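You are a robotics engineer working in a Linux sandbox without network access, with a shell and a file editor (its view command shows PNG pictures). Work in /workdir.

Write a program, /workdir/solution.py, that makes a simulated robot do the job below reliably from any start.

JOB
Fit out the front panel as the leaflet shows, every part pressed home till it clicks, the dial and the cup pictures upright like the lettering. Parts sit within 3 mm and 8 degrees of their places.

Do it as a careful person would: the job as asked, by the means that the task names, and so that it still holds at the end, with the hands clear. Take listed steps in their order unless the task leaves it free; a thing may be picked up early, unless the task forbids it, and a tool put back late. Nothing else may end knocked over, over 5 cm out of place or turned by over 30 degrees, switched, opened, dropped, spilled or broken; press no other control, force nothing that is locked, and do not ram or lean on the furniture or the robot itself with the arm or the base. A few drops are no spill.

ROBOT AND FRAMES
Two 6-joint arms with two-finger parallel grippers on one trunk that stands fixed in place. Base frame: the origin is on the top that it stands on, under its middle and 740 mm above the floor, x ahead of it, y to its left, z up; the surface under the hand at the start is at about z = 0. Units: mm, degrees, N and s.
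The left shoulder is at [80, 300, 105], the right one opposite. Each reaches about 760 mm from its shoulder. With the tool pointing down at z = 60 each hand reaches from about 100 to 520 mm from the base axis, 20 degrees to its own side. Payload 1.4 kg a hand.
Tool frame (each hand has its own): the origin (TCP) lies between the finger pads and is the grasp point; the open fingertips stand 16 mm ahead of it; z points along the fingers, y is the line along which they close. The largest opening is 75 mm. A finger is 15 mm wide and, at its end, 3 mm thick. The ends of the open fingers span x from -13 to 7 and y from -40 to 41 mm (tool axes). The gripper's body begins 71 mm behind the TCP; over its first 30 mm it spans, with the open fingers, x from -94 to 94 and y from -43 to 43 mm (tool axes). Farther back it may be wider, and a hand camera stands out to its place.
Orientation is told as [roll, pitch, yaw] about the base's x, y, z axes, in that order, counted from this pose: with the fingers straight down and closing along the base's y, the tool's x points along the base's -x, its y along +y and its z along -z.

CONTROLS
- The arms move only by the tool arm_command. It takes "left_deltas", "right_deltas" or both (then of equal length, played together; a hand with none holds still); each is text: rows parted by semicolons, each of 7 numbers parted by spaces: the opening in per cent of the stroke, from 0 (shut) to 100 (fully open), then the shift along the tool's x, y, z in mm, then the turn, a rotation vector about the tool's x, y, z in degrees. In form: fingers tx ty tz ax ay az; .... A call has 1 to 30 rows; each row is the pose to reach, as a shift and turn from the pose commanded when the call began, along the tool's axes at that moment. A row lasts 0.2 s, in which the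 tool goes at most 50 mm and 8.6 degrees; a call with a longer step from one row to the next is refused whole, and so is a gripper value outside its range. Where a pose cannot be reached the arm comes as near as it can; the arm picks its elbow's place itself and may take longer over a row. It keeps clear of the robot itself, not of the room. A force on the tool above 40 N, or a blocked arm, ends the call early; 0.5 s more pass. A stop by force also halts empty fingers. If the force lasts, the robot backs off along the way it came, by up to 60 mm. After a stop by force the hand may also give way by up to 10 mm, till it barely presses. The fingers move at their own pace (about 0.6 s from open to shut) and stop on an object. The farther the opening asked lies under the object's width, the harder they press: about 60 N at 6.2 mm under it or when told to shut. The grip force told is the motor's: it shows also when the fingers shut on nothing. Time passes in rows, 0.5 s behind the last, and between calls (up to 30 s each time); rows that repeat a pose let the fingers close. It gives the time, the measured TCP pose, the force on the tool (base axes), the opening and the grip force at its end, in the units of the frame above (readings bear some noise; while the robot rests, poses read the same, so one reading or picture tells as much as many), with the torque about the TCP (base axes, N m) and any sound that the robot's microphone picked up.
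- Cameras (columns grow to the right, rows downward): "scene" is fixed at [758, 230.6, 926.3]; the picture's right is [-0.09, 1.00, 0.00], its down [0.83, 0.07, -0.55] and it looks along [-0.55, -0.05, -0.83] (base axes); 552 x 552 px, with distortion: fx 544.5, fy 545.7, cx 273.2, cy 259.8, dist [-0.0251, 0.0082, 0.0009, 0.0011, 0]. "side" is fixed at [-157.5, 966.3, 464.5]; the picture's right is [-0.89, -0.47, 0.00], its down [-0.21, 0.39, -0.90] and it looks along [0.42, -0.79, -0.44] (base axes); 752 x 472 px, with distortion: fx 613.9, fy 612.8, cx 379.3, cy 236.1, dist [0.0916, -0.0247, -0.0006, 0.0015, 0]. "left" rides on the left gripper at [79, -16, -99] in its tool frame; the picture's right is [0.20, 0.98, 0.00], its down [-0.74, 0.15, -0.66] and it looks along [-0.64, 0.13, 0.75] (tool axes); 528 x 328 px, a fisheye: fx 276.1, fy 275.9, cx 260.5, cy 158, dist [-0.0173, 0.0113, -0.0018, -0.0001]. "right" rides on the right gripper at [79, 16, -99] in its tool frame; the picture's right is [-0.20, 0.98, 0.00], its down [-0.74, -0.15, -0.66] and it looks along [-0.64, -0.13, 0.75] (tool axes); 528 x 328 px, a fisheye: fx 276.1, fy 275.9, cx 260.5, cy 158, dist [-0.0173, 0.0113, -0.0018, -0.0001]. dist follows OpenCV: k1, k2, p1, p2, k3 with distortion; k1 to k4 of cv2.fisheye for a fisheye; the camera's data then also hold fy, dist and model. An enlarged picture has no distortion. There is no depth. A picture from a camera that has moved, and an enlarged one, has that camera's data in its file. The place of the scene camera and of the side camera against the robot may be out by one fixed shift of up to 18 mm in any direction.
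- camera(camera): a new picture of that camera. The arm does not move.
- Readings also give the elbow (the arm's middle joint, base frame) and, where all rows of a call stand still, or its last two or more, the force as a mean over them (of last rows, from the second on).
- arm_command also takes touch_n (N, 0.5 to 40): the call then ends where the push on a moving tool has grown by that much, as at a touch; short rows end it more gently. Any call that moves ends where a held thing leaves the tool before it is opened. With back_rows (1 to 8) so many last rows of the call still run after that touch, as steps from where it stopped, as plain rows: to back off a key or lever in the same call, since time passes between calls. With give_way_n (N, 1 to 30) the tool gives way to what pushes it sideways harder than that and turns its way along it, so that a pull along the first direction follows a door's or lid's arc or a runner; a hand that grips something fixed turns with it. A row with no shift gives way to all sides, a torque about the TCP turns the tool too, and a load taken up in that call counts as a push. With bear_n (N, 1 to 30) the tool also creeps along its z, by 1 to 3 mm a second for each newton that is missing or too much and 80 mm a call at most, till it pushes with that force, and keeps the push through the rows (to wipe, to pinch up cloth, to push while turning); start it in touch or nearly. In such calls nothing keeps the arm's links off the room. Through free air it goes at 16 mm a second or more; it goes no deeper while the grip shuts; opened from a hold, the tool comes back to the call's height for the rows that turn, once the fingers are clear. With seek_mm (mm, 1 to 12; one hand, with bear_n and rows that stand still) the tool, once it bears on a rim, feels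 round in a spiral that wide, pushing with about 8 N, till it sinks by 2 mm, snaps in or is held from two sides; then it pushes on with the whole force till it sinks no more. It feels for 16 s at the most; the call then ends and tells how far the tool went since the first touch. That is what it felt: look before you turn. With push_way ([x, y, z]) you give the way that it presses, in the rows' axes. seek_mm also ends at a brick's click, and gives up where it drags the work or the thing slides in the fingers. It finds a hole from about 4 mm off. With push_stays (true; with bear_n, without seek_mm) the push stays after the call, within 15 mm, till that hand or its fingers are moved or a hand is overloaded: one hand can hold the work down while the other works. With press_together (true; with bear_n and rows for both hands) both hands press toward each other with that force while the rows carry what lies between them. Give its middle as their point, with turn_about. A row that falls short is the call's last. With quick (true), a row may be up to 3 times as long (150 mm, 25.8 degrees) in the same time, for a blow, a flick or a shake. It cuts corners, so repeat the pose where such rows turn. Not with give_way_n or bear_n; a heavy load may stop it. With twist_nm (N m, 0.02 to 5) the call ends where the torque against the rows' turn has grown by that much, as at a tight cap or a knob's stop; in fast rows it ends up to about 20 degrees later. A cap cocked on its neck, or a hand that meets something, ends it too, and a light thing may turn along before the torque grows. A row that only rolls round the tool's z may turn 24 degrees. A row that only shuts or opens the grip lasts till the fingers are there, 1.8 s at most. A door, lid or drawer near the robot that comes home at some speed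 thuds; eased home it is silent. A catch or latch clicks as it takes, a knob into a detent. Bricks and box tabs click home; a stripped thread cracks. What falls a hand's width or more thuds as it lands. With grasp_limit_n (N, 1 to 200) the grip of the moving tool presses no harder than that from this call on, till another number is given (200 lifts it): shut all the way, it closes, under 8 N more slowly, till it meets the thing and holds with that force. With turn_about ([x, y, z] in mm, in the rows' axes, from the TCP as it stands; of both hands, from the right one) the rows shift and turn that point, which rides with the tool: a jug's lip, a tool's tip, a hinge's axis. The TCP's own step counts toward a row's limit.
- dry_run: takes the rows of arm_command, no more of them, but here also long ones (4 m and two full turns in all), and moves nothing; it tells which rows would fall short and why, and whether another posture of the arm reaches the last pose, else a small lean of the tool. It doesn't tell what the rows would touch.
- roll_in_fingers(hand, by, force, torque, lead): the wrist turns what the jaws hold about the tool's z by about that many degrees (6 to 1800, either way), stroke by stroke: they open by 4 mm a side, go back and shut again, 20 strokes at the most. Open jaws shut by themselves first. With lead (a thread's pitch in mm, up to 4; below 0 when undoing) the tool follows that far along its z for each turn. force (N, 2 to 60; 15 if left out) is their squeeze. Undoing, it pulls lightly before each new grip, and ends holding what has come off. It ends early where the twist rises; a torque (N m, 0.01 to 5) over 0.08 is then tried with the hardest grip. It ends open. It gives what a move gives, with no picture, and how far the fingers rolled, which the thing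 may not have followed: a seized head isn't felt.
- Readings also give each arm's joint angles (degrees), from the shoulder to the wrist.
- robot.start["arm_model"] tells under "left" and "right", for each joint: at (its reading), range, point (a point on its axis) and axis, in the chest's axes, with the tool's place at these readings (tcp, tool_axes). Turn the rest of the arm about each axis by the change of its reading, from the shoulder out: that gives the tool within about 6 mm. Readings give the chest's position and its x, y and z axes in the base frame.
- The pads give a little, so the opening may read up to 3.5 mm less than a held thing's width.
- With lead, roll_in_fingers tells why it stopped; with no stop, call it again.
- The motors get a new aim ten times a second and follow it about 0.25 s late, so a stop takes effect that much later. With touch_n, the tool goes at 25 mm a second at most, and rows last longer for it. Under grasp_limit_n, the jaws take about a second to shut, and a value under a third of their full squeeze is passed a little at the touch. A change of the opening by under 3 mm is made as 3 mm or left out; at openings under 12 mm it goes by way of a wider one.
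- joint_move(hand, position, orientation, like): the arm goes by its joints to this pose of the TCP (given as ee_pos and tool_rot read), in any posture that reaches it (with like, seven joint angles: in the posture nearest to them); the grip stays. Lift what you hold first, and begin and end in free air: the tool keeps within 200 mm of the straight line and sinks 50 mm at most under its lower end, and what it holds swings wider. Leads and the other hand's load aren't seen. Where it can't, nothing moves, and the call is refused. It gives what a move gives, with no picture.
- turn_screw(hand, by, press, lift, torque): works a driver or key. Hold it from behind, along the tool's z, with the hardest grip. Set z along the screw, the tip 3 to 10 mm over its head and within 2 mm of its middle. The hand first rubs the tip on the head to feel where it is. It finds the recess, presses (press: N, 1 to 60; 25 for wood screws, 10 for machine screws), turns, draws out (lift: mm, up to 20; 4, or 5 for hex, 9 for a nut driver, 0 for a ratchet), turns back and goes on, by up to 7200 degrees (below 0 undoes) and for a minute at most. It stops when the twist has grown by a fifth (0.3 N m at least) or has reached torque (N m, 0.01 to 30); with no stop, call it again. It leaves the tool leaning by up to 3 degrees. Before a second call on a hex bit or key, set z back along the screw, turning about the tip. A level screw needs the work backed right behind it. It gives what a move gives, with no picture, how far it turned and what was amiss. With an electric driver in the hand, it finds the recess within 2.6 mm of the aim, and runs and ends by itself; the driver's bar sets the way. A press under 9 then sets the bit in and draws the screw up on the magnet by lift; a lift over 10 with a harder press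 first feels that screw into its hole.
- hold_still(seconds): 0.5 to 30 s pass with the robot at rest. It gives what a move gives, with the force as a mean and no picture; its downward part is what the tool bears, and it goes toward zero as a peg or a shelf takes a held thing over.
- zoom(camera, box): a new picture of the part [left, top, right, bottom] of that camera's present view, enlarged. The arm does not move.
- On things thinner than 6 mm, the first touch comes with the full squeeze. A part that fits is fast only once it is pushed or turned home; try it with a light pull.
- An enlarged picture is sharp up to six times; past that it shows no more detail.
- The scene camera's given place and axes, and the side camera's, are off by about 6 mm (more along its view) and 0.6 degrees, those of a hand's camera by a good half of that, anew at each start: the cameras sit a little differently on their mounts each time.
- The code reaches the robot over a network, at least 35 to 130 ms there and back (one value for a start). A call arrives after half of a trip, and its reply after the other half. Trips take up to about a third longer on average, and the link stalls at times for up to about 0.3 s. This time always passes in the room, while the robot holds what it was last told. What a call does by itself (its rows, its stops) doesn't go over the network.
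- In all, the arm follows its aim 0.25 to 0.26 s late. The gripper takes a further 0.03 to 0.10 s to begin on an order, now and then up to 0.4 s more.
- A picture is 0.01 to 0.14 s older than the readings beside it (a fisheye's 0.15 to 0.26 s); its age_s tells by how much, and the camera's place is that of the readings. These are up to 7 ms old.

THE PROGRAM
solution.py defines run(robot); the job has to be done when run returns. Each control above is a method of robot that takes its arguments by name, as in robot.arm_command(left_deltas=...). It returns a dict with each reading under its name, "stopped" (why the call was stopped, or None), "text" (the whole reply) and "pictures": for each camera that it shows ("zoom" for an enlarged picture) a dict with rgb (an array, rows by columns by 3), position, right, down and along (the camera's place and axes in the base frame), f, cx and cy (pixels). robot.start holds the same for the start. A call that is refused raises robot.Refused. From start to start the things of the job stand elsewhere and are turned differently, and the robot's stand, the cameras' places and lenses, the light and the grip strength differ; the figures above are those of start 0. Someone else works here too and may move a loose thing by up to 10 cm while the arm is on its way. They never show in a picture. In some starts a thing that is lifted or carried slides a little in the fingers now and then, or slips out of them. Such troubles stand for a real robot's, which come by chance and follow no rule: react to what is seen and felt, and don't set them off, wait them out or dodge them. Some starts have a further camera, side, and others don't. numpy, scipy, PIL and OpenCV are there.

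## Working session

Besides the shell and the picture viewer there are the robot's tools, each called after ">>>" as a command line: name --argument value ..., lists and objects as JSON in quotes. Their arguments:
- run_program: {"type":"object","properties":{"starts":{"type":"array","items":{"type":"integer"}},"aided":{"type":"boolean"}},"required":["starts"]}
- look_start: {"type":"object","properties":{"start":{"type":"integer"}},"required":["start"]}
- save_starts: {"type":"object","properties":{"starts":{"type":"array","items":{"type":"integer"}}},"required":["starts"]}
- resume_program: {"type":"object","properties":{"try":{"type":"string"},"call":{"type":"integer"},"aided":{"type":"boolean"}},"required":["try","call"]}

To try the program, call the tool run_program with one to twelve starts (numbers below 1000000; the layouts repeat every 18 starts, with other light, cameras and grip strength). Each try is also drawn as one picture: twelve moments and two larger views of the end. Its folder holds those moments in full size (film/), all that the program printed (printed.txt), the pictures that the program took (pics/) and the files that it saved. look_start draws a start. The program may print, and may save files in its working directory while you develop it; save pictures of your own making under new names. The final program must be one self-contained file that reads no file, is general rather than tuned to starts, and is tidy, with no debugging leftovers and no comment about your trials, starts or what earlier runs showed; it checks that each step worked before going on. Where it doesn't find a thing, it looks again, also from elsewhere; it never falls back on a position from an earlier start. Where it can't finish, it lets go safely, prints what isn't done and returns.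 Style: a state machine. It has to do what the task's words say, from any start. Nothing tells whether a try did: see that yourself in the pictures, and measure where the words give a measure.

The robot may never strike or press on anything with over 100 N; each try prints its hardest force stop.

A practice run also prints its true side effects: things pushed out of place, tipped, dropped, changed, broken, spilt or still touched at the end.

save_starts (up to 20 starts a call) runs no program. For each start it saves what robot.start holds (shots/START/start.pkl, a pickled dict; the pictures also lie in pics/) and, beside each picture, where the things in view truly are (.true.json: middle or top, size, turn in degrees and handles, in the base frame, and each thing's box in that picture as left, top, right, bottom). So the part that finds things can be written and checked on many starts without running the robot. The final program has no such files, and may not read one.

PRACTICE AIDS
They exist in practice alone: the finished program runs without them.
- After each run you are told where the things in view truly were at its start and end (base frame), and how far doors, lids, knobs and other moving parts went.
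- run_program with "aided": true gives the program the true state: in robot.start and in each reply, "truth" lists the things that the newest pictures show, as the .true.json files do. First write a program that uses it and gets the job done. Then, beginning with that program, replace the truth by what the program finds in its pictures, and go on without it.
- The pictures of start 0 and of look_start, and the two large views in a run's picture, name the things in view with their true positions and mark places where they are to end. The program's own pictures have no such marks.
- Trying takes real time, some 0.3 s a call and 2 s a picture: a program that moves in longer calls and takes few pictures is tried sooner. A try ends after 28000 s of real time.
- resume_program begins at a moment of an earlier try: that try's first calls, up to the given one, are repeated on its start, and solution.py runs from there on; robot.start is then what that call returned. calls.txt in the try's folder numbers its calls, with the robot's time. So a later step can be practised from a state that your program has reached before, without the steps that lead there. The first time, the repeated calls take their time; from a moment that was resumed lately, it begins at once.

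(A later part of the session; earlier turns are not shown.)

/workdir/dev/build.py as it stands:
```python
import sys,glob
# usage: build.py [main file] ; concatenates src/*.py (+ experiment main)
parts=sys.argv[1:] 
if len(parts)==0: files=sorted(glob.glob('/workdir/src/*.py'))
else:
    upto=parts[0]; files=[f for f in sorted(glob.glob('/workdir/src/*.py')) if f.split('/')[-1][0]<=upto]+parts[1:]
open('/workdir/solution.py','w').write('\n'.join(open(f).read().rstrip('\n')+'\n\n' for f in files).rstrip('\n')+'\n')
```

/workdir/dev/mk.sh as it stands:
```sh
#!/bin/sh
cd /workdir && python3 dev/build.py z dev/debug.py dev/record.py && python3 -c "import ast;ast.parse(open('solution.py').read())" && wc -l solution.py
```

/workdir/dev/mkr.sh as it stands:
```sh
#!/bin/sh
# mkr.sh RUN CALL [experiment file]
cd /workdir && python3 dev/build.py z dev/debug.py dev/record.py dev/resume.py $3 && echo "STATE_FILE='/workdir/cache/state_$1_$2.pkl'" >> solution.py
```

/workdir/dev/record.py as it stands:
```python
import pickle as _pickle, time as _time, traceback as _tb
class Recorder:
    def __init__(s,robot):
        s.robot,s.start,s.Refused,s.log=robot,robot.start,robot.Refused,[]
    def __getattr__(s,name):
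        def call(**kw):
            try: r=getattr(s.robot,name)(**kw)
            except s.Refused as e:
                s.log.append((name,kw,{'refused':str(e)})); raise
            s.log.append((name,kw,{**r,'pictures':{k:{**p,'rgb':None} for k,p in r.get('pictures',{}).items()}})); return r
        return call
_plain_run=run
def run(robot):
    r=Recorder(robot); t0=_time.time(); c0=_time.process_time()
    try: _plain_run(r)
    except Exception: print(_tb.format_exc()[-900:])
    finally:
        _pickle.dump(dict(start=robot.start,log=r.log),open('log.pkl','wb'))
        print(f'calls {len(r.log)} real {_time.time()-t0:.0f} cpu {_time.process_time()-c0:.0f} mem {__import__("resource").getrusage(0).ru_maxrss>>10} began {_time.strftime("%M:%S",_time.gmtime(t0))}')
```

```bash
cd /workdir && cat src/n_job.py
```

```text
# --------------------------------------------------------------------------- the state machine
def backed_off(T, mm):
    """A pose of the hand lifted as steeply as it can be between its fingers."""
    return shift(*unit(EZ - T[:3, 1] * T[2, 1]) * mm) @ T


class Job:
    """Each state takes one step, checks it, and returns the next state; the last one returns None."""
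    PUSHES, HARDER = (9, 15, 21), (26, 29, 32)
    HOVER, DIP = 5.0, 5.0
    TRIES_ASIDE = ((0, 0), (0, 0), (2.5, 0), (-2.5, 0), (0, 2.2), (0, -2.2), (5, 0), (-5, 0))

    def __init__(self, robot):
        self.robot, self.bench = robot, Bench(robot)
        self.part = self.arm = self.hold = self.planner = self.goal = self.seat = None
        self.release, self.tries, self.clicks, self.ending = 0.0, collections.Counter(), 0, False
        self.picked, self.shunned, self.tried = None, [], []

    def run(self):
        state = self.survey
        while state:
            try:
                state = state()
            except (Blocked, self.robot.Refused, ValueError, ArithmeticError, cv2.error):
                state = self.recover

    def again(self, what, most):
        """Counts a try at something for the present part; tells whether it is still allowed."""
        self.tries[what] += 1
        return self.tries[what] <= most

    # ----- finding everything
    def survey(self):
        bench = self.bench
        for arm in bench.arms:
            arm.anchor()
            arm.follow([tucked(0), bench.parked(arm)])
            for azimuth in (70, 40, 10):
                if arm.find_fingers():
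                    break
                arm.follow([tucked(azimuth * arm.side)])
        for offset in (0, 15, -15):
            bench.sweep(offset)
            if bench.find_panel():
                bench.map_ground()
                for arm in bench.arms:
                    bench.calibrate(arm)
                bench.map_ground()
                return self.take_stock
        return self.finish

    def take_stock(self):
        """Finds the parts, those first that can't be taken for others."""
        parts = self.bench.parts
        for part in parts[::-1]:
            if part.pose is None:
                part.pose = self.bench.visit_spots(part, 18)
        knobs = parts[-2:]
        if all(knob.pose is not None for knob in knobs):
            ways = (knobs[0].pose - knobs[1].pose)[:3, 3], (self.bench.seat(knobs[0]) - self.bench.seat(knobs[1]))[:3, 3]
            if ways[0] @ ways[1] < 0:
                knobs[0].pose, knobs[1].pose = knobs[1].pose, knobs[0].pose
        self.bench.map_ground()
        return self.next_part

    def next_part(self):
        self.part = next((part for part in self.bench.parts if not part.home), None)
        self.tries.clear()
        self.shunned, self.tried, self.clicks = [], [], self.bench.clicks()
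        for arm in self.bench.arms:
            arm.barred = []
        return self.finish if self.part is None else self.seek if self.part.pose is None else self.approach

    def seek(self):
        """Looks for the part around its last place, then all over the bench, asking a little less of a sighting each time."""
        bench, part = self.bench, self.part
        if part.pose is not None:
            part.pose = bench.look_around(part, part.pose[:3, 3]) if self.again("around", 5) else None
        while part.pose is None and self.again("sweep", 5):
            part.least *= 0.95
            bench.sweep(17 - 11 * self.tries["sweep"] % 30)
            bench.comb(50 * self.tries["sweep"])
            bench.map_ground()
            part.pose = bench.visit_spots(part, 14 * self.tries["sweep"])
        return self.finish if part.pose is None else self.check if self.at_seat() else self.approach

    def at_seat(self):
        """Whether the part was last known at its seat, and may be checked there once more."""
        return self.part.pose is not None and self.bench.in_seat(self.part, self.part.pose) and self.again("recheck", 4)

    # ----- taking a part up
    def plan(self):
        bench, part = self.bench, self.part
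        terrains = {arm: bench.terrain(arm, part) for arm in bench.arms}
        self.planner = Planner(part, bench.seat(part), terrains, bench.free_spots(part), self.tried)

    def approach(self):
        """Brings the open hand over the part and finds it anew from there."""
        bench, part = self.bench, self.part
        if not self.again("approach", 45):
            return self.finish
        self.plan()
        choice = self.planner.pick(part.pose, self.shunned)
        for _ in range(3):
            if choice is None:
                return self.seek if self.again("no grip", 2) else self.finish
            self.arm, self.goal, self.arm.opening = choice
            try:
                bench.travel(self.arm, self.arm.angles_for(backed_off(self.goal, LIFT)))
            except NoWay:
                self.shunned.append((self.arm, self.goal))
                return self.approach
            found = bench.sight_again(self.arm.look(part.pose[:3, 3], 120), part)
            if found is None and self.again("unseen", 1):
                return self.seek
            part.pose = part.pose if found is None else found
            choice = self.planner.pick(part.pose, self.shunned, self.goal)
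            if choice and choice[0] is self.arm and np.less(apart(choice[1], self.goal), (12, 20)).all():
                _, self.goal, self.arm.opening = choice
                return self.grasp
        return self.approach

    def grasp(self):
        arm, part = self.arm, self.part
        self.shunned.append((arm, self.goal))
        for what in ("unseen", "around", "miss", "carry", "doubt", "press", "stuck", "spot", "slid"):
            self.tries[what] = 0
        arm.line(backed_off(self.goal, 22))
        arm.settle(backed_off(self.goal, 22), FINGERTIP, 2.0, 2)
        arm.line(self.goal, 8.0)
        reached = np.linalg.norm(arm.settle(self.goal, FINGERTIP, 1.3, 3)[:3]) < 9
        hold, opening, part.handled = Hold(arm, part), arm.opening, True
        if reached:
            arm.grip(0)
        if not (reached and hold.firm):
            arm.grip(opening)
            arm.line(backed_off(arm.tool(), LIFT))
            return self.seek
        self.hold, self.picked, arm.load, arm.point = hold, arm.tool(), part.weight, hold.local[:3, 3]
        arm.line(raised(arm.tool(), LIFT))
        if not hold.firm:
            return self.recover
        self.shunned.pop()
        hold.see(arm.look(hold.pose[:3, 3], 120))
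        return self.carry

    def carry(self):
        """Takes the part over its seat, or over a free spot where it needs another grip."""
        bench, arm, part, hold = self.bench, self.arm, self.part, self.hold
        choice = self.planner.carry(arm, inv(hold.local), hold.width, hold.trusted and not self.ending and self.again("carry", 5))
        if choice is None:
            self.shunned.append((arm, self.picked))
        kind, self.goal, self.release = choice or ("back", raised(self.picked, 1.0), 0.0)
        self.tried += [(arm, self.goal)] * (kind == "seat")
        bench.travel(arm, arm.angles_for(raised(self.goal, part.entry + 22 if kind == "seat" else LIFT)), part, hold.local[:3, 3])
        return {"seat": self.align, "stop": self.look_down, "back": self.set_down}[kind] if hold.firm else self.recover

    def look_down(self):
        """Makes sure that the spot is bare and that the part has kept its place in the fingers."""
        bench, arm, hold = self.bench, self.arm, self.hold
        point = (self.goal @ hold.local)[:3, 3]
        shot = arm.look(point, 170)
        before = hold.local
        hold.see(shot)
        if not bench.bare(shot, point, [hold.screen()]) and self.again("spot", 3):
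            bench.taken.append(point)
            self.plan()
            return self.carry
        return self.carry if not np.less(apart(before, hold.local), (3, 8)).all() and self.again("slid", 4) else self.set_down

    def set_down(self):
        arm = self.arm
        arm.line(raised(self.goal, 8))
        arm.line(self.goal, 4.0)
        arm.settle(self.goal, self.hold.local[:3, 3], 1.5, 2)
        self.let_go(PICK_SPARE)
        return self.finish if self.ending else self.seek

    def let_go(self, spare):
        arm, hold = self.arm, self.hold
        self.part.pose, self.hold, arm.load = hold.pose, None, 0.0
        arm.command([arm.lead(arm.q, 0)] * 2)
        arm.grip(arm.width + spare + 1)
        arm.line(backed_off(arm.tool(), 12), 5.0)
        arm.line(raised(arm.tool(), LIFT - 12))

    # ----- fitting it
    def measure(self, learn=False):
        """Finds the seat, and the part if it is held, in one picture; tells whether both were seen."""
        bench, arm, part, hold = self.bench, self.arm, self.part, self.hold
        shot = arm.look(bench.seat(part)[:3, 3] + 10 * EZ, 170)
        back, screens = inv(shot.pose), bench.screens(shot, part)
        seen = hold is None or hold.see(shot, [*screens, (PANEL, back @ bench.calibration.panel(), -1.0)]) and hold.sighting.readable
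        fit = bench.calibration.fit(shot, screens + [hold.screen() if hold else (part.shape, back @ part.pose, 2.0)])
        if learn and not arm.load:
            bench.calibration.update(shot, fit)
        seat = shot.pose @ fit.T @ part.seat
        self.seat = seat if fit.count > 25 and fit.support > (0.45 if apart(seat, bench.seat(part))[0] < 3 else 0.6) else None
        return shot if seen and self.seat is not None else None

    def hand_for(self, height):
        """The pose of the hand with the part at this height over its seat, and a little aside once it has missed."""
        across, (ahead, aside) = unit(self.arm.tool()[:3, 1] * (1, 1, 0)), self.TRIES_ASIDE[min(self.tries["miss"], 7)]
        offset = ahead * np.cross(across, EZ) + aside * across + height * EZ
        return shift(*offset) @ self.part.seated(self.hold.pose, self.seat) @ inv(self.hold.local)

    def dipped(self, q, mm):
        """These angles with the part lowered by the shoulder alone, which leaves the other joints at rest."""
        return q - mm * np.eye(6)[1] / self.arm.kin.jacobian(self.arm.true_angles(q), self.hold.foot)[2, 1]

    def align(self):
        """Brings the part close over its seat, till a picture shows it in line."""
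        arm, part, hold = self.arm, self.part, self.hold
        for k in range(8):
            before = hold.local
            if not self.measure(k == 0):
                return self.find_panel if self.seat is None else self.mistrust
            if not np.less(apart(before, hold.local), (3, 8)).all():
                arm.line(raised(arm.tool(), 15 * (k > 0)))
                return self.carry
            entry = arm.angles_for(self.hand_for(part.entry))
            if np.isnan(entry).any():
                return self.mistrust
            hover = arm.tool(self.dipped(entry, -self.HOVER))
            miss = offset_from(hover @ shift(*hold.foot), arm.tool() @ shift(*hold.foot))
            if k and math.hypot(*miss[:2]) < 0.45 + 0.15 * k and abs(miss[2]) < 2.5 and np.linalg.norm(miss[3:]) < 1.8 + 0.3 * k:
                return self.insert
            if np.linalg.norm(miss[:3]) > 6:
                arm.line(hover, 8.0)
            arm.settle(hover, hold.foot, 0.45, 4, (1.0, 1.0, 0.3, 0.3, 0.3, 0.4))
        return self.insert

    def mistrust(self):
        """Lifts the part off, to look at it again and, the second time, to take it anew."""
        arm, hold = self.arm, self.hold
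        arm.line(raised(arm.tool(), 25))
        hold.sighting, hold.trusted = None, self.tries["miss"] < 7 and self.again("doubt", 1)
        hold.see(arm.look(hold.pose[:3, 3], 120))
        return self.carry if hold.firm else self.recover

    def height(self):
        return (inv(self.seat) @ self.hold.pose)[2, 3]

    def insert(self):
        """Dips the part into its seat, and pushes it home if the fingers can go along that far."""
        bench, arm, part, hold = self.bench, self.arm, self.part, self.hold
        hover, self.clicks, sunk = arm.q, bench.clicks(), max(part.entry - 5, 5.0)
        low = self.dipped(hover, self.height() - part.entry + self.DIP + 3 * (part.entry > 10))
        bench.calibration.loosen(1.5)
        arm.follow([low], 2.0)
        if self.height() > sunk:
            arm.point = hold.foot
            arm.rub(low, 3.0)
        arm.point = hold.local[:3, 3]
        inside, force = self.height() < max(sunk, 6.5), 3.0
        if inside and not self.clicked():
            arm.line(self.hand_for(max(self.release, min(4.0, self.height()))), 4.0)
            forces = self.PUSHES if self.release < 2.5 and self.height() < 7 else (4,)
            force = self.push(arm.angles_for(self.hand_for(self.release)), forces)
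        arm.relax(force)
        seen = not self.clicked() and self.measure()
        if self.clicked() or inside and (not seen or self.height() < max(sunk, 4.5)):
            self.let_go(SEAT_SPARE)
            return self.check
        if seen:
            hold.lower(float(np.clip(0.7 * (self.height() - part.entry), -3, 3)))
        arm.follow([self.dipped(hover, -3.0)], 4.0)
        return self.recover if not hold.firm else self.align if self.again("miss", 7) else self.mistrust

    def push(self, q, forces):
        """Pushes down harder step by step till something clicks; returns the last force.

        A stop leaves the aim between where the bent arm was and where it springs back to.
        """
        arm, last = self.arm, 0
        for force in forces:
            if self.clicked() or last and np.linalg.norm(arm.reply[arm.hand + "_contact_force"]) + force - last > 38:
                break
            bent = arm.kin.fk(arm.q)
            try:
                arm.press(q, force, last)
            except Blocked:
                arm.barred = []
                if arm.reply["stopped"]:
                    arm.aim, last = blend(arm.aim, bent, 0.4), 0
                break
            last = force
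        return last

    def clicked(self):
        return self.bench.clicks() > self.clicks

    def check(self):
        """Looks how the part sits on the panel."""
        bench, part = self.bench, self.part
        for k in range(3):
            if k:
                self.arm = bench.view(bench.seat(part)[:3, 3], used=[(self.arm.tool() @ self.arm.mount)[:3, 3]])
            shot = self.measure()
            sighting = shot and bench.sight_seated(shot, part, self.seat, 0.5)
            if sighting and sighting.readable and (sighting.good or k and sighting.fair):
                break
        else:
            return self.seek
        part.pose = sighting.pose
        beside, above, tilted, turned = part.misfit(part.pose, self.seat)
        if turned > (6.5 if self.clicked() else 4) and self.again("turned", 2):
            return self.approach
        if beside < 3.5 and max(tilted, turned) < 8 and (self.clicked() and above < 4 or self.tries["press"] > 2 and above < 1.2):
            part.home = True
            return self.next_part
        if beside < 5 and above < part.entry - 1 and tilted < 22 and turned < 8 and self.again("press", 4):
            return self.press
        return self.approach

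    def press(self):
        """Presses the part home with the shut fingers."""
        bench, part = self.bench, self.part
        top = apply(bench.seat(part), EZ * part.top)
        cost, T, arm = min(((*pressing_pose(arm, bench.terrain(arm, part), top), arm) for arm in bench.arms),
                           key=lambda x: x[0] + 2 * (x[2] is not self.arm))
        if not np.isfinite(cost):
            return self.approach
        self.arm, above, arm.opening = arm, part.misfit(part.pose, self.seat)[1], 0.0
        bench.travel(arm, arm.angles_for(raised(T, above + 22)))
        if not self.measure():
            return self.find_panel
        T = shift(*apply(self.seat, EZ * part.top) - top) @ T
        arm.line(raised(T, above + 4), 8.0)
        arm.settle(raised(T, above + 4), FINGERTIP, 0.8, 3, (1.0, 1.0, 0.3, 0.2, 0.2, 0.1))
        arm.line(raised(T, min(above, 3.0)), 3.0)
        arm.point = FINGERTIP
        bench.calibration.loosen(1.5)
        arm.relax(self.push(arm.angles_for(T), self.PUSHES + self.HARDER))
        arm.line(raised(T, 12), 6.0)
        arm.opening = OPEN
        arm.line(raised(T, 40))
        return self.check

    # ----- troubles
    def find_panel(self):
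        """Looks for the panel again from higher up, then all round."""
        bench, arm = self.bench, self.arm
        if not self.again("panel", 8):
            return self.finish
        arm.line(raised(arm.tool(), 25))
        bench.calibration.loosen(10)
        if bench.see_panel(arm.look(bench.seat(self.part)[:3, 3], 400)):
            self.plan()
            return self.carry if self.hold else self.check
        if self.hold:
            self.hold.trusted = False
            return self.carry
        bench.sweep(0)
        return self.check if bench.find_panel() else self.finish

    def recover(self):
        """After a stop, a lost part or a picture that made no sense: gets the hands into free air and goes on from what is still known."""
        bench, allowed = self.bench, self.again("trouble", 24)
        if self.tries["trouble"] > 34:
            return self.report
        if self.hold and not self.hold.firm:
            self.part.pose, self.hold, self.arm.load = self.hold.pose, None, 0.0
        for arm in bench.arms:
            if not arm.anchored or arm is self.arm and arm.tool()[2, 3] < 100:
                arm.back_out()
        if self.ending or not allowed:
            return self.finish
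        if self.part is None:
            return self.take_stock if bench.ground else self.survey
        if self.hold:
            self.hold.see(self.arm.look(self.hold.pose[:3, 3], 120))
            return self.carry if self.again("stuck", 6) else self.lay_down
        return self.check if self.at_seat() else self.seek

    def lay_down(self):
        """Where there is no way on with a part: lowers it on to what lies under it."""
        arm, pts = self.arm, apply(self.hold.pose, self.part.shape.verts)
        self.shunned.append((arm, self.picked))
        with contextlib.suppress(Blocked):
            arm.line(raised(arm.tool(), min(0.0, (self.planner.terrains[arm].height(pts) - pts[:, 2]).max())), 8.0)
        self.let_go(PICK_SPARE)
        return self.finish if self.ending else self.seek

    def finish(self):
        """Puts down what is held and brings the hands clear."""
        self.ending = True
        if self.hold:
            return self.carry if self.again("put away", 2) else self.lay_down
        for arm in self.bench.arms if self.bench.ground else ():
            if np.abs(arm.q - self.bench.parked(arm)).max() > 8:
                arm.opening = OPEN
                self.bench.travel(arm, self.bench.parked(arm))
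        return self.report

    def report(self):
        undone = [part.name for part in self.bench.parts if not part.home]
        print("Not fitted: " + ", ".join(undone) if undone else "All parts are fitted.")


def run(robot):
    Job(robot).run()
```

```bash
cd /workdir && dev/mkr.sh 027_start61 693 && cp solution.py runs/028_solution.py && cat dev/resume.py && cat src/m_bench.py
```

```text
# dev only: goes on from a pickled job (STATE_FILE is set by dev/mkr.sh)
def load_job(robot,f):
    class U(_pickle.Unpickler):
        def persistent_load(s,x): return robot
        def find_class(s,m,n): return globals()[n] if m=='__main__' else super().find_class(m,n)
    job,name=U(open(f,'rb')).load()
    for p,fresh in zip(job.bench.parts,parts_in_order()):
        for k,v in fresh.__dict__.items():
            if k not in ('pose','handled','home'): setattr(p,k,v)
    _JOB[0]=job
    return job,name
def _plain_run(robot):
    job,name=load_job(robot,STATE_FILE)
    if 'experiment' in globals(): return experiment(job)
    job.survey=getattr(job,name); job.run()
# --------------------------------------------------------------------------- what is known of the bench
class Bench:
    """Both arms, and all that their cameras have found."""
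    RINGS = [((-12, 88, 99), (105, 70, 35, 0, -35, -70)), ((-10, 78, 92), (-62, -32, -2, 28, 58, 88))]

    def __init__(self, robot):
        self.arms, self.parts = [Arm(robot, hand) for hand in ("left", "right")], parts_in_order()
        self.stand = stand_shape([arm.kin.base for arm in self.arms])
        self.calibration = self.leaflet = self.ground = None
        self.shots, self.spots, self.looks, self.taken = [], [], [], []

    def seat(self, part):
        return self.calibration.panel() @ part.seat

    def in_seat(self, part, T):
        return part.misfit(T, self.seat(part))[0] < 8

    def beyond_panel(self, point):
        return (np.abs(apply(inv(self.calibration.panel()), point))[:2] - (220, 55)).max()

    def clicks(self):
        return sum(arm.clicks for arm in self.arms)

    def place_of(self, part):
        return self.seat(part) if part.home else part.pose

    def fixtures(self):
        things = [(self.stand, np.eye(4))] + ([(PANEL, self.calibration.panel())] if self.calibration else [])
        return things + ([] if self.leaflet is None else [(LEAFLET, self.leaflet)])

    def known_parts(self, but=None):
        return [(part.shape, self.place_of(part)) for part in self.parts if part is not but and self.place_of(part) is not None]

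    def screens(self, shot, but=None):
        back = inv(shot.pose)
        return [(shape, back @ T, 1.5) for shape, T in self.known_parts(but)]

    def terrain(self, arm, but=None):
        """All that this arm has to keep clear of, with the other arm parked. The bench ends behind the leaflet."""
        terrain = Terrain(self.ground and self.ground.heights)
        for shape, T in [(PANEL, self.calibration.panel())] + self.known_parts(but):
            terrain.add(shape, T)
        for x in SHAFT_X:
            terrain.stack(apply(self.calibration.panel(), circle(22, 0, x)), PANEL_TOP + 21)
        if self.leaflet is not None:
            for depth in range(0, 140, 3):
                terrain.stack(apply(self.leaflet, rect(430, 196 - depth, 0, 0, 96 + depth / 2)), 2 * depth + 6)
            terrain.stack(apply(self.leaflet, rect(2400, 600, 0, 0, 555)), 400)
        unfound = {cue for part in self.parts if part.pose is None for cue in part.cues}
        for spot in self.spots:
            if spot.strength > (0.3 if spot.cue in unfound - {"dark", "white"} else 0.65 if spot.cue == "dark" else 9):
                terrain.stack(circle(26, 0, *spot.point[:2]), 31)
        for other in self.arms:
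            if other is not arm:
                hand, joints, _ = other.kin.chain(self.parked(other))
                outline = [circle(190, 0, *joints[0, :2]), circle(170, 0, *joints[2, :2]), circle(220, 0, *hand[:2, 3])]
                terrain.stack(np.vstack(outline), 500)
        return terrain

    def free_spots(self, but):
        """Points of bare mat for putting a part down: at three distances from each arm, and where both reach."""
        taken = self.terrain(None, but).heights[::Overhead.CELL, ::Overhead.CELL] > 0
        room = cv2.distanceTransform((self.ground.mat & ~taken).astype(np.uint8), cv2.DIST_L2, 5) * Overhead.CELL
        reach = [Overhead.distance(arm.kin.base) for arm in self.arms]
        cost = shortfall(room, 85, 22) + 1e3 * (room < 38) + Overhead.distance(self.calibration.place) / 150
        cost += shortfall(Overhead.distance((0, 0)), 200, 30)
        cost += 1e3 * (np.indices(room.shape)[0] * Overhead.CELL + Terrain.CORNER[0] < 20)
        for point in self.taken:
            cost += 1e3 * (Overhead.distance(point) < 50)
        wishes = [((r - radius) / 25) ** 2 for r in reach for radius in (230, 310, 390)]
        wishes += [shortfall(far, np.maximum(*reach), 30) for far in (340, 420)]
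        spots = []
        for wish in wishes:
            i, j = np.unravel_index((cost + wish).argmin(), cost.shape)
            if cost[i, j] < 1e3 and all(np.linalg.norm(Overhead.place(i, j) - spot[:2]) > 25 for spot in spots):
                spots.append(np.append(Overhead.place(i, j), 0.0))
        return spots

    @staticmethod
    def parked(arm):
        return tucked(100 * arm.side)

    def travel(self, arm, goal, but=None, load=None):
        """Moves an arm to these angles, clear of everything, once the other arm is out of the way."""
        for mover, q in ((other, self.parked(other)) for other in self.arms if other is not arm):
            if np.abs(mover.q - q).max() > 8:
                self._travel(mover, q, None, None)
        self._travel(arm, goal, but, load)

    def _travel(self, arm, goal, but, load):
        terrain = self.terrain(arm, but)
        for hubs in () if np.isnan(goal).any() else ([], [tucked(0)], [tucked(50 * arm.side)]):
            legs = [route(arm, terrain, a, b, load) for a, b in zip([arm.q, *hubs], [*hubs, goal])]
            if all(legs):
                arm.anchor()
                arm.follow(sum(legs, []))
                return
        raise NoWay("no free way")

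    def view(self, point, facing=None, used=(), arms=None):
        """Brings a camera to where it sees a point well; returns that arm."""
        views = [(*viewpoint(arm, self.terrain(arm), point, facing, used), arm) for arm in arms or self.arms]
        for _, T, arm in sorted((v for v in views if v[0] < 5000), key=lambda v: v[0]):
            with contextlib.suppress(NoWay):
                arm.opening = OPEN
                self.travel(arm, arm.angles_for(T))
                return arm
        raise NoWay("no place to look from")

    def peek(self, point, size, facing=None, used=()):
        """A picture of a field about size mm wide around a point; None if no camera gets there."""
        try:
            return self.view(point, facing, used).look(point, size)
        except NoWay:
            return None

    def sweep(self, offset):
        """Takes pictures all round each arm, from close above its base."""
        self.shots, self.looks, self.taken = [], [], []
        for arm in self.arms:
            arm.opening = OPEN
            if self.ground:
                self.travel(arm, self.parked(arm))
            for posture, azimuths in self.RINGS:
                for azimuth in azimuths:
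                    arm.follow([np.array([(azimuth + offset) * arm.side, *posture, 0.0, 0.0])])
                    self.shots.append(arm.zoom((100, 0, 428, 328)))
            arm.follow([self.parked(arm)])

    def comb(self, offset):
        """Adds steep pictures of the bench all round the panel, which show less glare than those of the sweep."""
        wanted = (Overhead.distance(self.calibration.place) < 560) & (smooth(self.ground.clutter, 30) < 0.3)
        wanted &= np.min([Overhead.distance(arm.kin.base) for arm in self.arms], 0) < 680
        for j in range(offset // Overhead.CELL % 75, Overhead.SIZE[1], 75):
            for i in range(175 + offset // Overhead.CELL % 75, Overhead.SIZE[0], 75):
                point = np.append(Overhead.place(i, j), 10.0)
                shot = wanted[i, j] and self.peek(point, 330)
                if shot:
                    self.shots.append(shot)

    def find_panel(self):
        """Finds the panel in the sweep's pictures, and learns from them what it can about the arms."""
        x, y, yaw = guess_panel(self.shots, [(self.stand, np.eye(4))])[1:]

        def showing(guess):
            def share(shot):
                T = inv(shot.pose) @ guess.panel()
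                return np.sum(250 / np.linalg.norm(apply(T, Matches(shot, PANEL, T, 3, 6.0, [shot.hand()]).pts), axis=1))
            return [shot for shot in sorted(self.shots, key=share, reverse=True) if share(shot) > 30]
        guesses = [Calibration(self.arms, x, y, yaw + flip, self.calibration) for flip in (0, 180)]
        self.calibration = max(guesses, key=lambda guess: sum(guess.fit(shot).merit for shot in showing(guess)[:5]))
        return sum(self.see_panel(shot) for shot in showing(self.calibration)) >= 2

    def calibrate(self, arm):
        """Looks at the near stretch of the panel from several sides."""
        points = apply(self.calibration.panel(), [(x, 0, 0) for x in (-140, -70, 0, 70, 140)])
        points, ways = sorted(points, key=lambda p: np.linalg.norm(p - arm.kin.base)), []
        for point in (points[0], points[0], points[2], points[1]):
            self.view(point, used=[point + way for way in ways], arms=[arm])
            shot = arm.look(point, 220)
            ways.append(shot.pose[:3, 3] - point)
            self.see_panel(shot)

    def see_panel(self, shot):
        return self.calibration.update(shot, self.calibration.fit(shot, self.screens(shot)))

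    def map_ground(self):
        self.leaflet = None
        self.leaflet = guess_leaflet(self.shots, self.fixtures(), self.calibration.panel())
        hidden = self.fixtures() + self.known_parts()
        self.ground = Ground(self.shots, hidden, [arm.kin.base for arm in self.arms])
        self.spots = find_spots(self.shots, hidden, self.ground, self.calibration.place)

    def sight(self, shot, part, point, reach):
        """The best sighting of a part near a point: on the bench or, once it has been handled, on the panel or in its seat."""
        panel, screens = self.calibration.panel(), [shot.hand(), *self.screens(shot, part)]
        beyond, found = self.beyond_panel(point), []
        if beyond > -reach:
            found.append(search(shot, part, np.append(point[:2], 14), reach, screens + [(PANEL, inv(shot.pose) @ panel, 1)]))
        if beyond < reach and part.handled:
            found.append(search(shot, part, np.append(point[:2], PANEL_TOP + 12), reach, screens, PANEL_TOP))
        if part.handled and math.hypot(*(point - self.seat(part)[:3, 3])[:2]) < reach:
            found.append(self.sight_seated(shot, part, self.seat(part), 2.0))
        found = [s for s in found if s and all(apart(s.pose, T)[0] > 12 for _, T in self.known_parts(part))]
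        return max(found, key=lambda s: (s.good, s.evidence), default=None)

    def sight_closer(self, sighting):
        """The same from a picture that has the part in its middle, if there can be one."""
        point = sighting.pose[:3, 3]
        shot = self.peek(point, 140)
        return self.sight(shot, sighting.part, point, 28) if shot else sighting

    def sight_again(self, shot, part):
        """The pose of a part that should lie about where it was last seen; None if it doesn't.

        The flatter the view, the more the earlier sighting has to tell how far off the part is.
        """
        back, point, eye = inv(shot.pose), part.pose[:3, 3], shot.pose[:3, 3]
        if self.in_seat(part, part.pose):
            sighting = self.sight_seated(shot, part, self.seat(part), 2.0)
            if sighting.good:
                return sighting.pose
        screens = [shot.hand(), (PANEL, back @ self.calibration.panel(), 0.5), *self.screens(shot, part)]
        window = Window(shot, apply(back, point), part.shape.radius + 16, part.shape.radius / 15, screens)
        start = pose((back @ part.pose)[:3, :3], unit(window.slide(part.shape, back @ part.pose)[1]) * np.linalg.norm(point - eye))
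        steep = unit(eye - point)[2] > 0.55
        sighting = Sighting(shot, part, start, near(start, (4, 4, 3, 4, 4, 10) if steep else (2, 2, 2, 1, 1, 3), back[:3, :3]), screens)
        if not steep:
            return sighting.pose if sighting.fair and apart(sighting.pose, part.pose)[0] < 7 else None
        if sighting.good and apply(part.pose, part.shape.verts)[:, 2].min() < 15 and self.beyond_panel(point) > 0:
            sighting = best_lying([sighting], screens)
        if sighting.quality < part.least + 0.12:
            sighting = max(sighting, self.sight(shot, part, point, 25) or sighting, key=lambda s: s.evidence)
        same = sighting.sure or part.turned_by(sighting.pose, part.pose) < 20
        return sighting.pose if sighting.good and same else None

    def sight_seated(self, shot, part, seat, doubt):
        """The best sighting of a part that stands in its seat, or has begun to; the seat's place is in doubt by so many mm."""
        back = inv(shot.pose)
        screens = [shot.hand(), (PANEL, back @ seat @ inv(part.seat), 0.3), *self.screens(shot, part)]
        last = seat if part.pose is None or not self.in_seat(part, part.pose) else part.pose
        home, best = part.seated(last, seat), None
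        for start in [raised(home, z) for z in np.arange(0, part.entry, 3.0)] + [last]:
            sighting = Sighting(shot, part, back @ start, near(back @ start, (doubt, doubt, 3, 3, 3, 6), back[:3, :3]), screens)
            best = sighting if best is None or sighting.evidence > best.evidence else best
            if best.quality > 0.7:
                break
        return best

    def bare(self, shot, point, screens):
        """Whether a picture shows only mat around a point."""
        pts = apply(inv(shot.pose), np.vstack([circle(dia, 0, *point[:2]) for dia in (14, 28, 42, 56)]))
        pts = pts[shot.shows(pts, [shot.hand(3), *((shape, T, 3) for shape, T, _ in screens)])]
        return len(pts) < 10 or np.mean(likeness(colour_features(shot.sample(shot.pixels(pts))), "mat") < 0.15) < 0.12

    def make_sure(self, sighting):
        """The pose of a part whose picture wasn't seen, after looks from other sides; None if it isn't that part."""
        part, seen = sighting.part, [sighting]
        eyes = [sighting.shot.pose[:3, 3]]
        for _ in range(3):
            point, face = seen[-1].pose[:3, 3], seen[-1].pose[:3, 2]
            side = unit((face if abs(face[2]) < 0.7 else point - np.mean(eyes, 0)) * (1, 1, 0))
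            if any(unit(eye - point) @ side > 0.45 for eye in eyes):
                side = unit((point - np.mean(eyes, 0)) * (1, 1, 0))
            shot = self.peek(point, 130, unit(side + 0.5 * EZ), eyes)
            if shot is None:
                break
            eyes.append(shot.pose[:3, 3])
            sighting = self.sight(shot, part, point, 15)
            if sighting and sighting.sure:
                return sighting.pose
            if sighting and sighting.good:
                seen.append(sighting)
            elif len(eyes) - len(seen) > 1:
                return None
        best = max(seen, key=lambda s: s.quality)
        if best.quality < part.least_blank:
            return None
        return min((best.pose, best.pose @ turn(180, 0, 0)), key=lambda T: max(unit(eye - T[:3, 3]) @ T[:3, 2] for eye in eyes))

    def look_around(self, part, point):
        """The pose of a part that lies at a point or within a hand's width of it; None if it isn't seen there."""
        eyes = []
        for _ in range(3):
            shot = self.peek(point, 140, used=eyes)
            if shot is None:
                break
            eyes.append(shot.pose[:3, 3])
            sighting = self.sight(shot, part, point, 30)
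            if not (sighting and sighting.good and (sighting.readable or sighting.quality > part.least_blank)):
                wide = self.sight(shot.arm.look(point, 400), part, point, 115)
                if wide and wide.quality > (sighting.quality if sighting and sighting.good else part.least / 2):
                    sighting = self.sight_closer(wide)
            if sighting and sighting.good:
                found = sighting.pose if sighting.sure else self.make_sure(sighting)
                if found is not None:
                    return found
        return None

    def visit_spots(self, part, most):
        """The pose of a part, from looks at so many of the spots that may be it; None if it is at none of them."""
        tried, doubtful = [T[:3, 3] for _, T in self.known_parts(part)], []
        for spot in (spot for spot in self.spots if spot.cue in part.cues):
            if most == 0 or any(math.hypot(*(spot.point - point)[:2]) < 27 for point in tried):
                continue
            tried.append(spot.point)
            most -= 1
            shot = next((shot for point, shot in self.looks if math.hypot(*(spot.point - point)[:2]) < 25), None)
            shot = shot or self.peek(spot.point, 170)
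            if shot is None:
                continue
            self.looks.append((spot.point, shot))
            sighting = self.sight(shot, part, spot.point, 20 + part.shape.radius)
            likely = sighting and sighting.quality > part.least / 2 and sighting.agreement > 0.6
            if likely and (sighting.shown < 0.8 or not sighting.good and np.linalg.norm(sighting.pose[:3, 3] - spot.point) > 25):
                sighting = self.sight_closer(sighting)
            if sighting and sighting.good:
                doubtful.append(sighting)
                found = sighting.pose if sighting.sure else self.make_sure(doubtful.pop()) if sighting.quality > 0.48 else None
                if found is not None:
                    return found
        return next((T for T in map(self.make_sure, sorted(doubtful, key=lambda s: -s.quality)[:3]) if T is not None), None)
```

>>> resume_program --try "027_start61" --call 693

```text
start 61: the program ran to its end; ended at 1849 s after 326 calls; force stops 0; side effects: none; picture: runs/028_start61/film.png
truly, at the start (base frame, mm): front panel middle [303.0, 228.0, 27.0], turned 62.0 degrees; white button cap middle [601.0, 414.0, 9.0], turned -15.0 degrees; yellow button cap middle [713.0, 219.0, 9.0], turned -12.0 degrees; green button cap middle [524.0, 60.0, 12.0], turned 126.0 degrees; blue button cap middle [496.0, 227.0, 11.0], turned 121.0 degrees; red button cap middle [473.0, 1.0, 9.0], turned -80.0 degrees; panel gauge middle [250.0, -148.0, 22.0], turned -119.0 degrees; green pilot lens middle [393.0, -71.0, 8.0], turned 79.0 degrees; orange pilot lens middle [552.0, 257.0, 16.0], turned -72.0 degrees; mains rocker middle [148.0, -113.0, 13.0], turned -49.0 degrees; walnut knob middle [535.0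, 392.0, 14.0], turned -174.0 degrees; walnut knob middle [140.0, -13.0, 14.0], turned 0.0 degrees; brass union nut middle [203.0, -411.0, 12.0], turned -136.0 degrees; brass union nut middle [229.0, -438.0, 12.0], turned 117.0 degrees; kitting board middle [546.0, 182.0, 4.0], turned -131.0 degrees; brass union nut middle [180.0, -435.0, 12.0], turned -60.0 degrees
truly, at the end (base frame, mm): front panel middle [303.0, 228.0, 27.0], turned 62.0 degrees; white button cap middle [271.0, 169.0, 43.0], turned 62.0 degrees; yellow button cap middle [286.0, 196.0, 43.0], turned 62.0 degrees; green button cap middle [300.0, 224.0, 43.0], turned 62.0 degrees; blue button cap middle [315.0, 251.0, 43.0], turned 62.0 degrees; red button cap middle [329.0, 278.0, 43.0], turned 61.0 degrees; panel gauge middle [243.0, 118.0, 28.0], turned 61.0 degrees; green pilot lens middle [330.0, 327.0, 31.0], turned 94.0 degrees; orange pilot lens middle [369.0, 306.0, 31.0], turned 123.0 degrees; mains rocker middle [370.0, 353.0, 31.0], turned 63.0 degrees; walnut knob middle [392.0, 396.0, 54.0], turned 14.0 degrees; walnut knob middle [213.0, 61.0, 54.0], turned 65.0 degrees; brass union nut middle [157.0, -458.0, 12.0], turned 86.0 degrees; brass union nut middle [180.0, -435.0, 12.0], turned -60.0 degrees; brass union nut middle [203.0, -411.0, 12.0], turned -136.0 degrees; parts bin middle [219.0, -474.0, 30.0], turned -135.0 degrees
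All parts are fitted.
calls 326 real 446 cpu 30 mem 448 began 32:29
```

```bash
cd /workdir && ls runs/028_start61 | head && dev/st 028_start61 | head -30 && head -60 runs/028_start61/debug.txt | cut -c1-200
```

```text
calls.txt
debug.txt
film
film.png
log.pkl
pics
printed.txt
solution.py
v001.jpg
v002.jpg
chec appr gras carr alig inse chec pres *snap chec 
54 [orange lens] appr gras carr alig inse chec pres *snap chec 
108 [green lens] appr gras carr look set_ seek appr gras carr alig inse chec pres *snap chec 
179 [rocker left] appr gras carr look carr look set_ seek appr gras carr alig inse chec pres *snap chec 
255 [steam knob] ok
289 [water knob] ok
325 [left t] fini repo 

0 == check gauge right t 1276.50
1   measure p0.90/199 cal [-0.6  0.2  0.7] v1
1   seated s0.87 a0.97 q0.77 sh1.0 [ 0.4  2.2  4.3 12. ] [0.  0.4 2.2] clicks 0 v2
1 == approach gauge right t 1276.50
1   pick left tilt 1.52 y 0.03 [245.5 117.4  55.8] open 68.00
6   seated s0.92 a0.95 q0.80 sh1.0 [ 0.9  1.   0.3 14.6] [-0.8  0.4  1. ] clicks 0 v3
6   again [243.4 118.5  30.4] moved [ 0.2 -0.9 -1.9 -3.2 -2.7  2.6] v4
6   pick left tilt 0.30 y -0.00 [244.1 116.5  53.9] open 68.00
8   seated s0.92 a0.94 q0.80 sh1.0 [ 1.2  1.4  1.1 14.2] [-1.1  0.5  1.4] clicks 0 v5
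8   again [243.2 118.4  30.8] moved [-0.3 -0.2  0.4 -0.2  0.8 -0.5] v6
8   pick left tilt 1.08 y -0.02 [244.1 116.5  54.3] open 68.00
8 == grasp gauge left t 1298.00
11   settle [-1.9 -0.8  0.2 -0.3 -0.4 -0.3]
13   settle [-0.7  0.   1.   0.2 -0.5 -0.2]
16   hold True s0.92 a0.92 q0.77 sh1.0 w 53.00 off [ 0.1  0.   0.2 -0.6  0.5 -0.3] at [ 2.4  0.  22.7] v7
16 == carry gauge left t 1310.50
16   plan seat tilt 0.80 [244.4 116.9  52.1] rel 0.00
17 == align gauge left t 1312.50
18   measure p0.91/171 s0.91 a0.95 q0.79 sh1.0 foot [ 1.3 -5.9 46.1] rot [-1.  -0.2  1.1] at [ 2.5 -0.  22.6] cal [-0.4 -0.6  1.2] v8
23   settle [-1.1 -0.6 -0.5 -0.1 -1.6 -0.6]
24   measure p0.91/186 s0.90 a0.96 q0.79 sh1.0 foot [ 0.7 -1.6 27.8] rot [0.4 1.1 0.6] at [ 2.4 -0.  22.7] cal [-0.5 -1.1  1. ] v9
28   settle [-0.3  0.3  0.8 -0.4 -1.8 -0.3]
29   measure p0.90/190 s0.90 a0.96 q0.79 sh1.0 foot [-0.5 -1.4 26.4] rot [0.7 1.  0.4] at [ 2.4 -0.  22.6] cal [-0.6 -1.5  1.1] v10
29 == insert gauge left t 1330.40
29   height 26.35
30   height 13.79
30   height 13.79
30   height 13.79
31   height 4.94
32   press 9 F [2.3 0.5 9.1] enc [-1.4  0.8 -0.9] clicks 5 w 53.00
33   press 15 F [-0.1 -0.6 17. ] enc [ 0.   0.8 -2. ] clicks 5 w 52.80
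34   press 21 F [-1.4  1.1 22.7] enc [-0.1  0.8 -2.6] clicks 5 w 52.80
36   measure p0.95/175 s0.90 a0.94 q0.78 sh0.9 foot [ 0.6  0.5 -0.5] rot [ 0.5 -0.6 -0.2] at [ 2.4  0.  22.7] cal [-0.5 -1.1  1.1] v11
36   height -0.47
40 == check gauge left t 1347.60
41   measure p0.95/176 cal [-1.1 -1.3  1.3] v12
41   seated s0.92 a0.96 q0.80 sh1.0 [0.2 0.6 0.7 0.2] [0.2 0.1 0.6] clicks 0 v13
41 == press gauge left t 1347.60
43   measure p0.97/180 cal [ 0.5 -0.4  1. ] v14
47   settle [-0.8 -0.2  0.8  1.  -0.6 -4.3]
49   press 9 F [ 0.3 -1.3 13.5] enc [-1.4 -2.3 16.5] clicks 5 w 0.00
50   ## heard: snap
50   press 15 F [-0.4 -1.2 19.9] enc [-1.4 -2.1 15.1] clicks 6 w 0.00 heard: snap
53 == check gauge left t 1367.20
54   measure p0.94/196 cal [ 0.  -0.5  1. ] v15
54   seated s0.92 a0.96 q0.81 sh1.0 [ 0.5 -0.6  0.6  1. ] [ 0.2  0.4 -0.6] clicks 1 v16
54 == next_part gauge left t 1367.20
54 == approach orange lens left t 1367.20
54   pick left tilt 48.89 y 0.00 [547.7 270.1  26.9] open 31.50
56   again [551.2 257.7  13.4] moved [-1.5  3.2 -3.3 -0.2 -0.  -0.1] v17
56   pick left tilt 45.13 y -0.00 [546.5 272.7  26. ] open 31.50
56 == grasp orange lens left t 1371.50
59   settle [-0.9 -2.   2.8  0.9 -0.5  0. ]
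63   settle [ 0.6  0.1  1.4  0.7 -0.4  0.2]
66   hold True s0.75 a0.86 q0.35 sh0.9 w 16.20 off [ 0.4 -0.  -0.   0.  -0.   0. ] at [-2.8 -0.  19.2] v18
66 == carry orange lens left t 1387.60
66   plan seat tilt 35.52 [365.2 314.3  48.2] rel 3.25
68 == align orange lens left t 1395.20
69   measure p0.94/199 s0.83 a0.98 q0.44 sh0.9 foot [-1.5 -0.7 44.2] rot [0.1 1.1 0. ] at [-2.8 -0.  19.1] cal [ 0.   0.1 -1. ] v19
74   settle [-0.2 -0.7  0.9  0.4 -0.2 -0.1]
```

View /workdir/runs/028_start61/film.png

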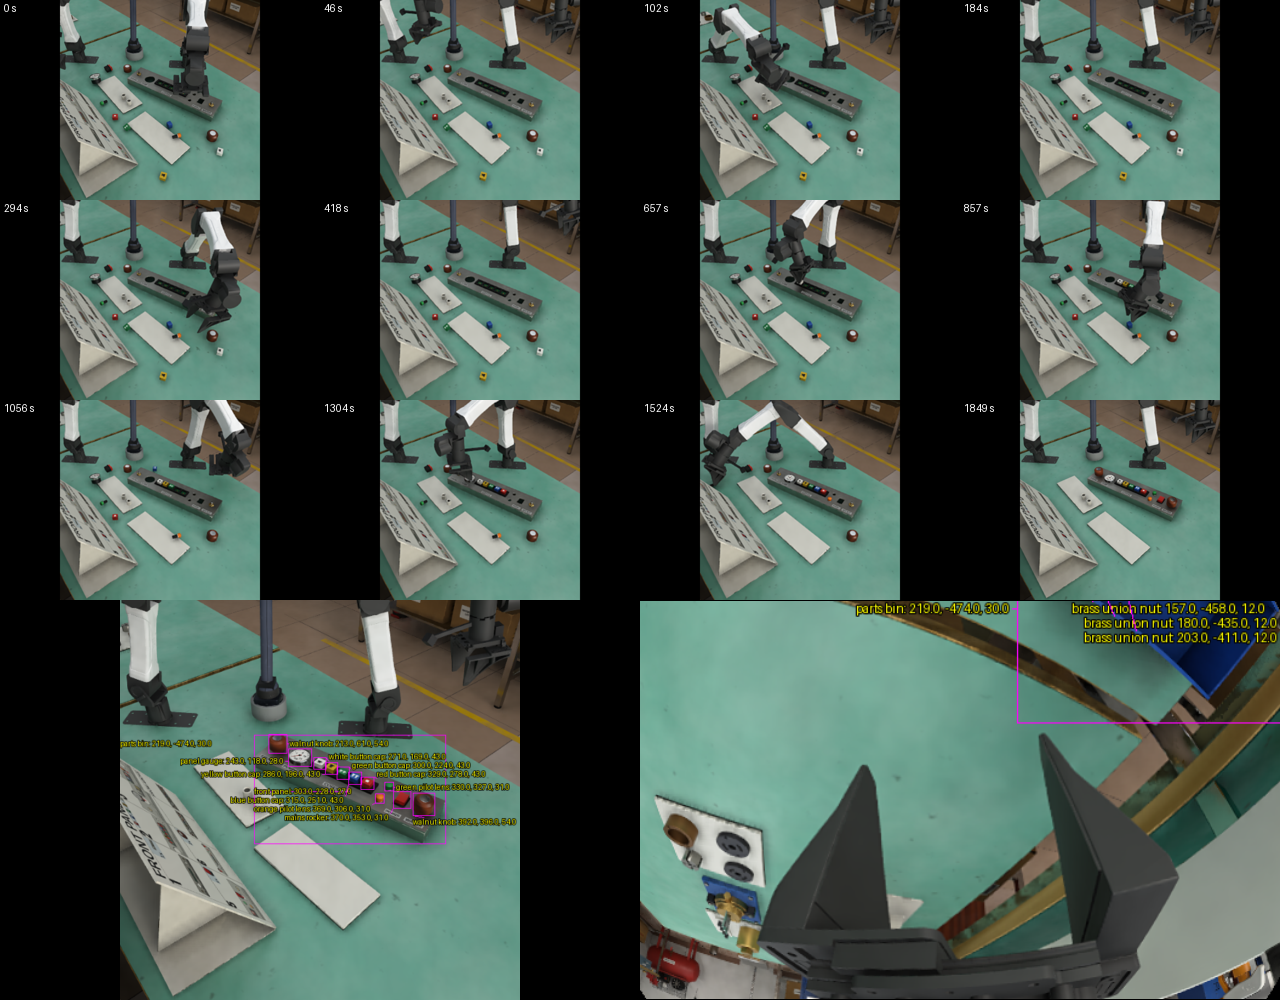

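```bash
cd /workdir && awk 'length>136' src/*.py; dev/mk.sh && cp solution.py runs/029_solution.py; free -g | head -2; df -h /workdir | tail -1
```

```text
        """After a stop, a lost part or a picture that made no sense: gets the hands into free air and goes on from what is still known."""
2660 solution.py
               total        used        free      shared  buff/cache   available
Mem:               3           0           3           0           0           3
/dev/vda        252G  8.7G   73G  11% /
```

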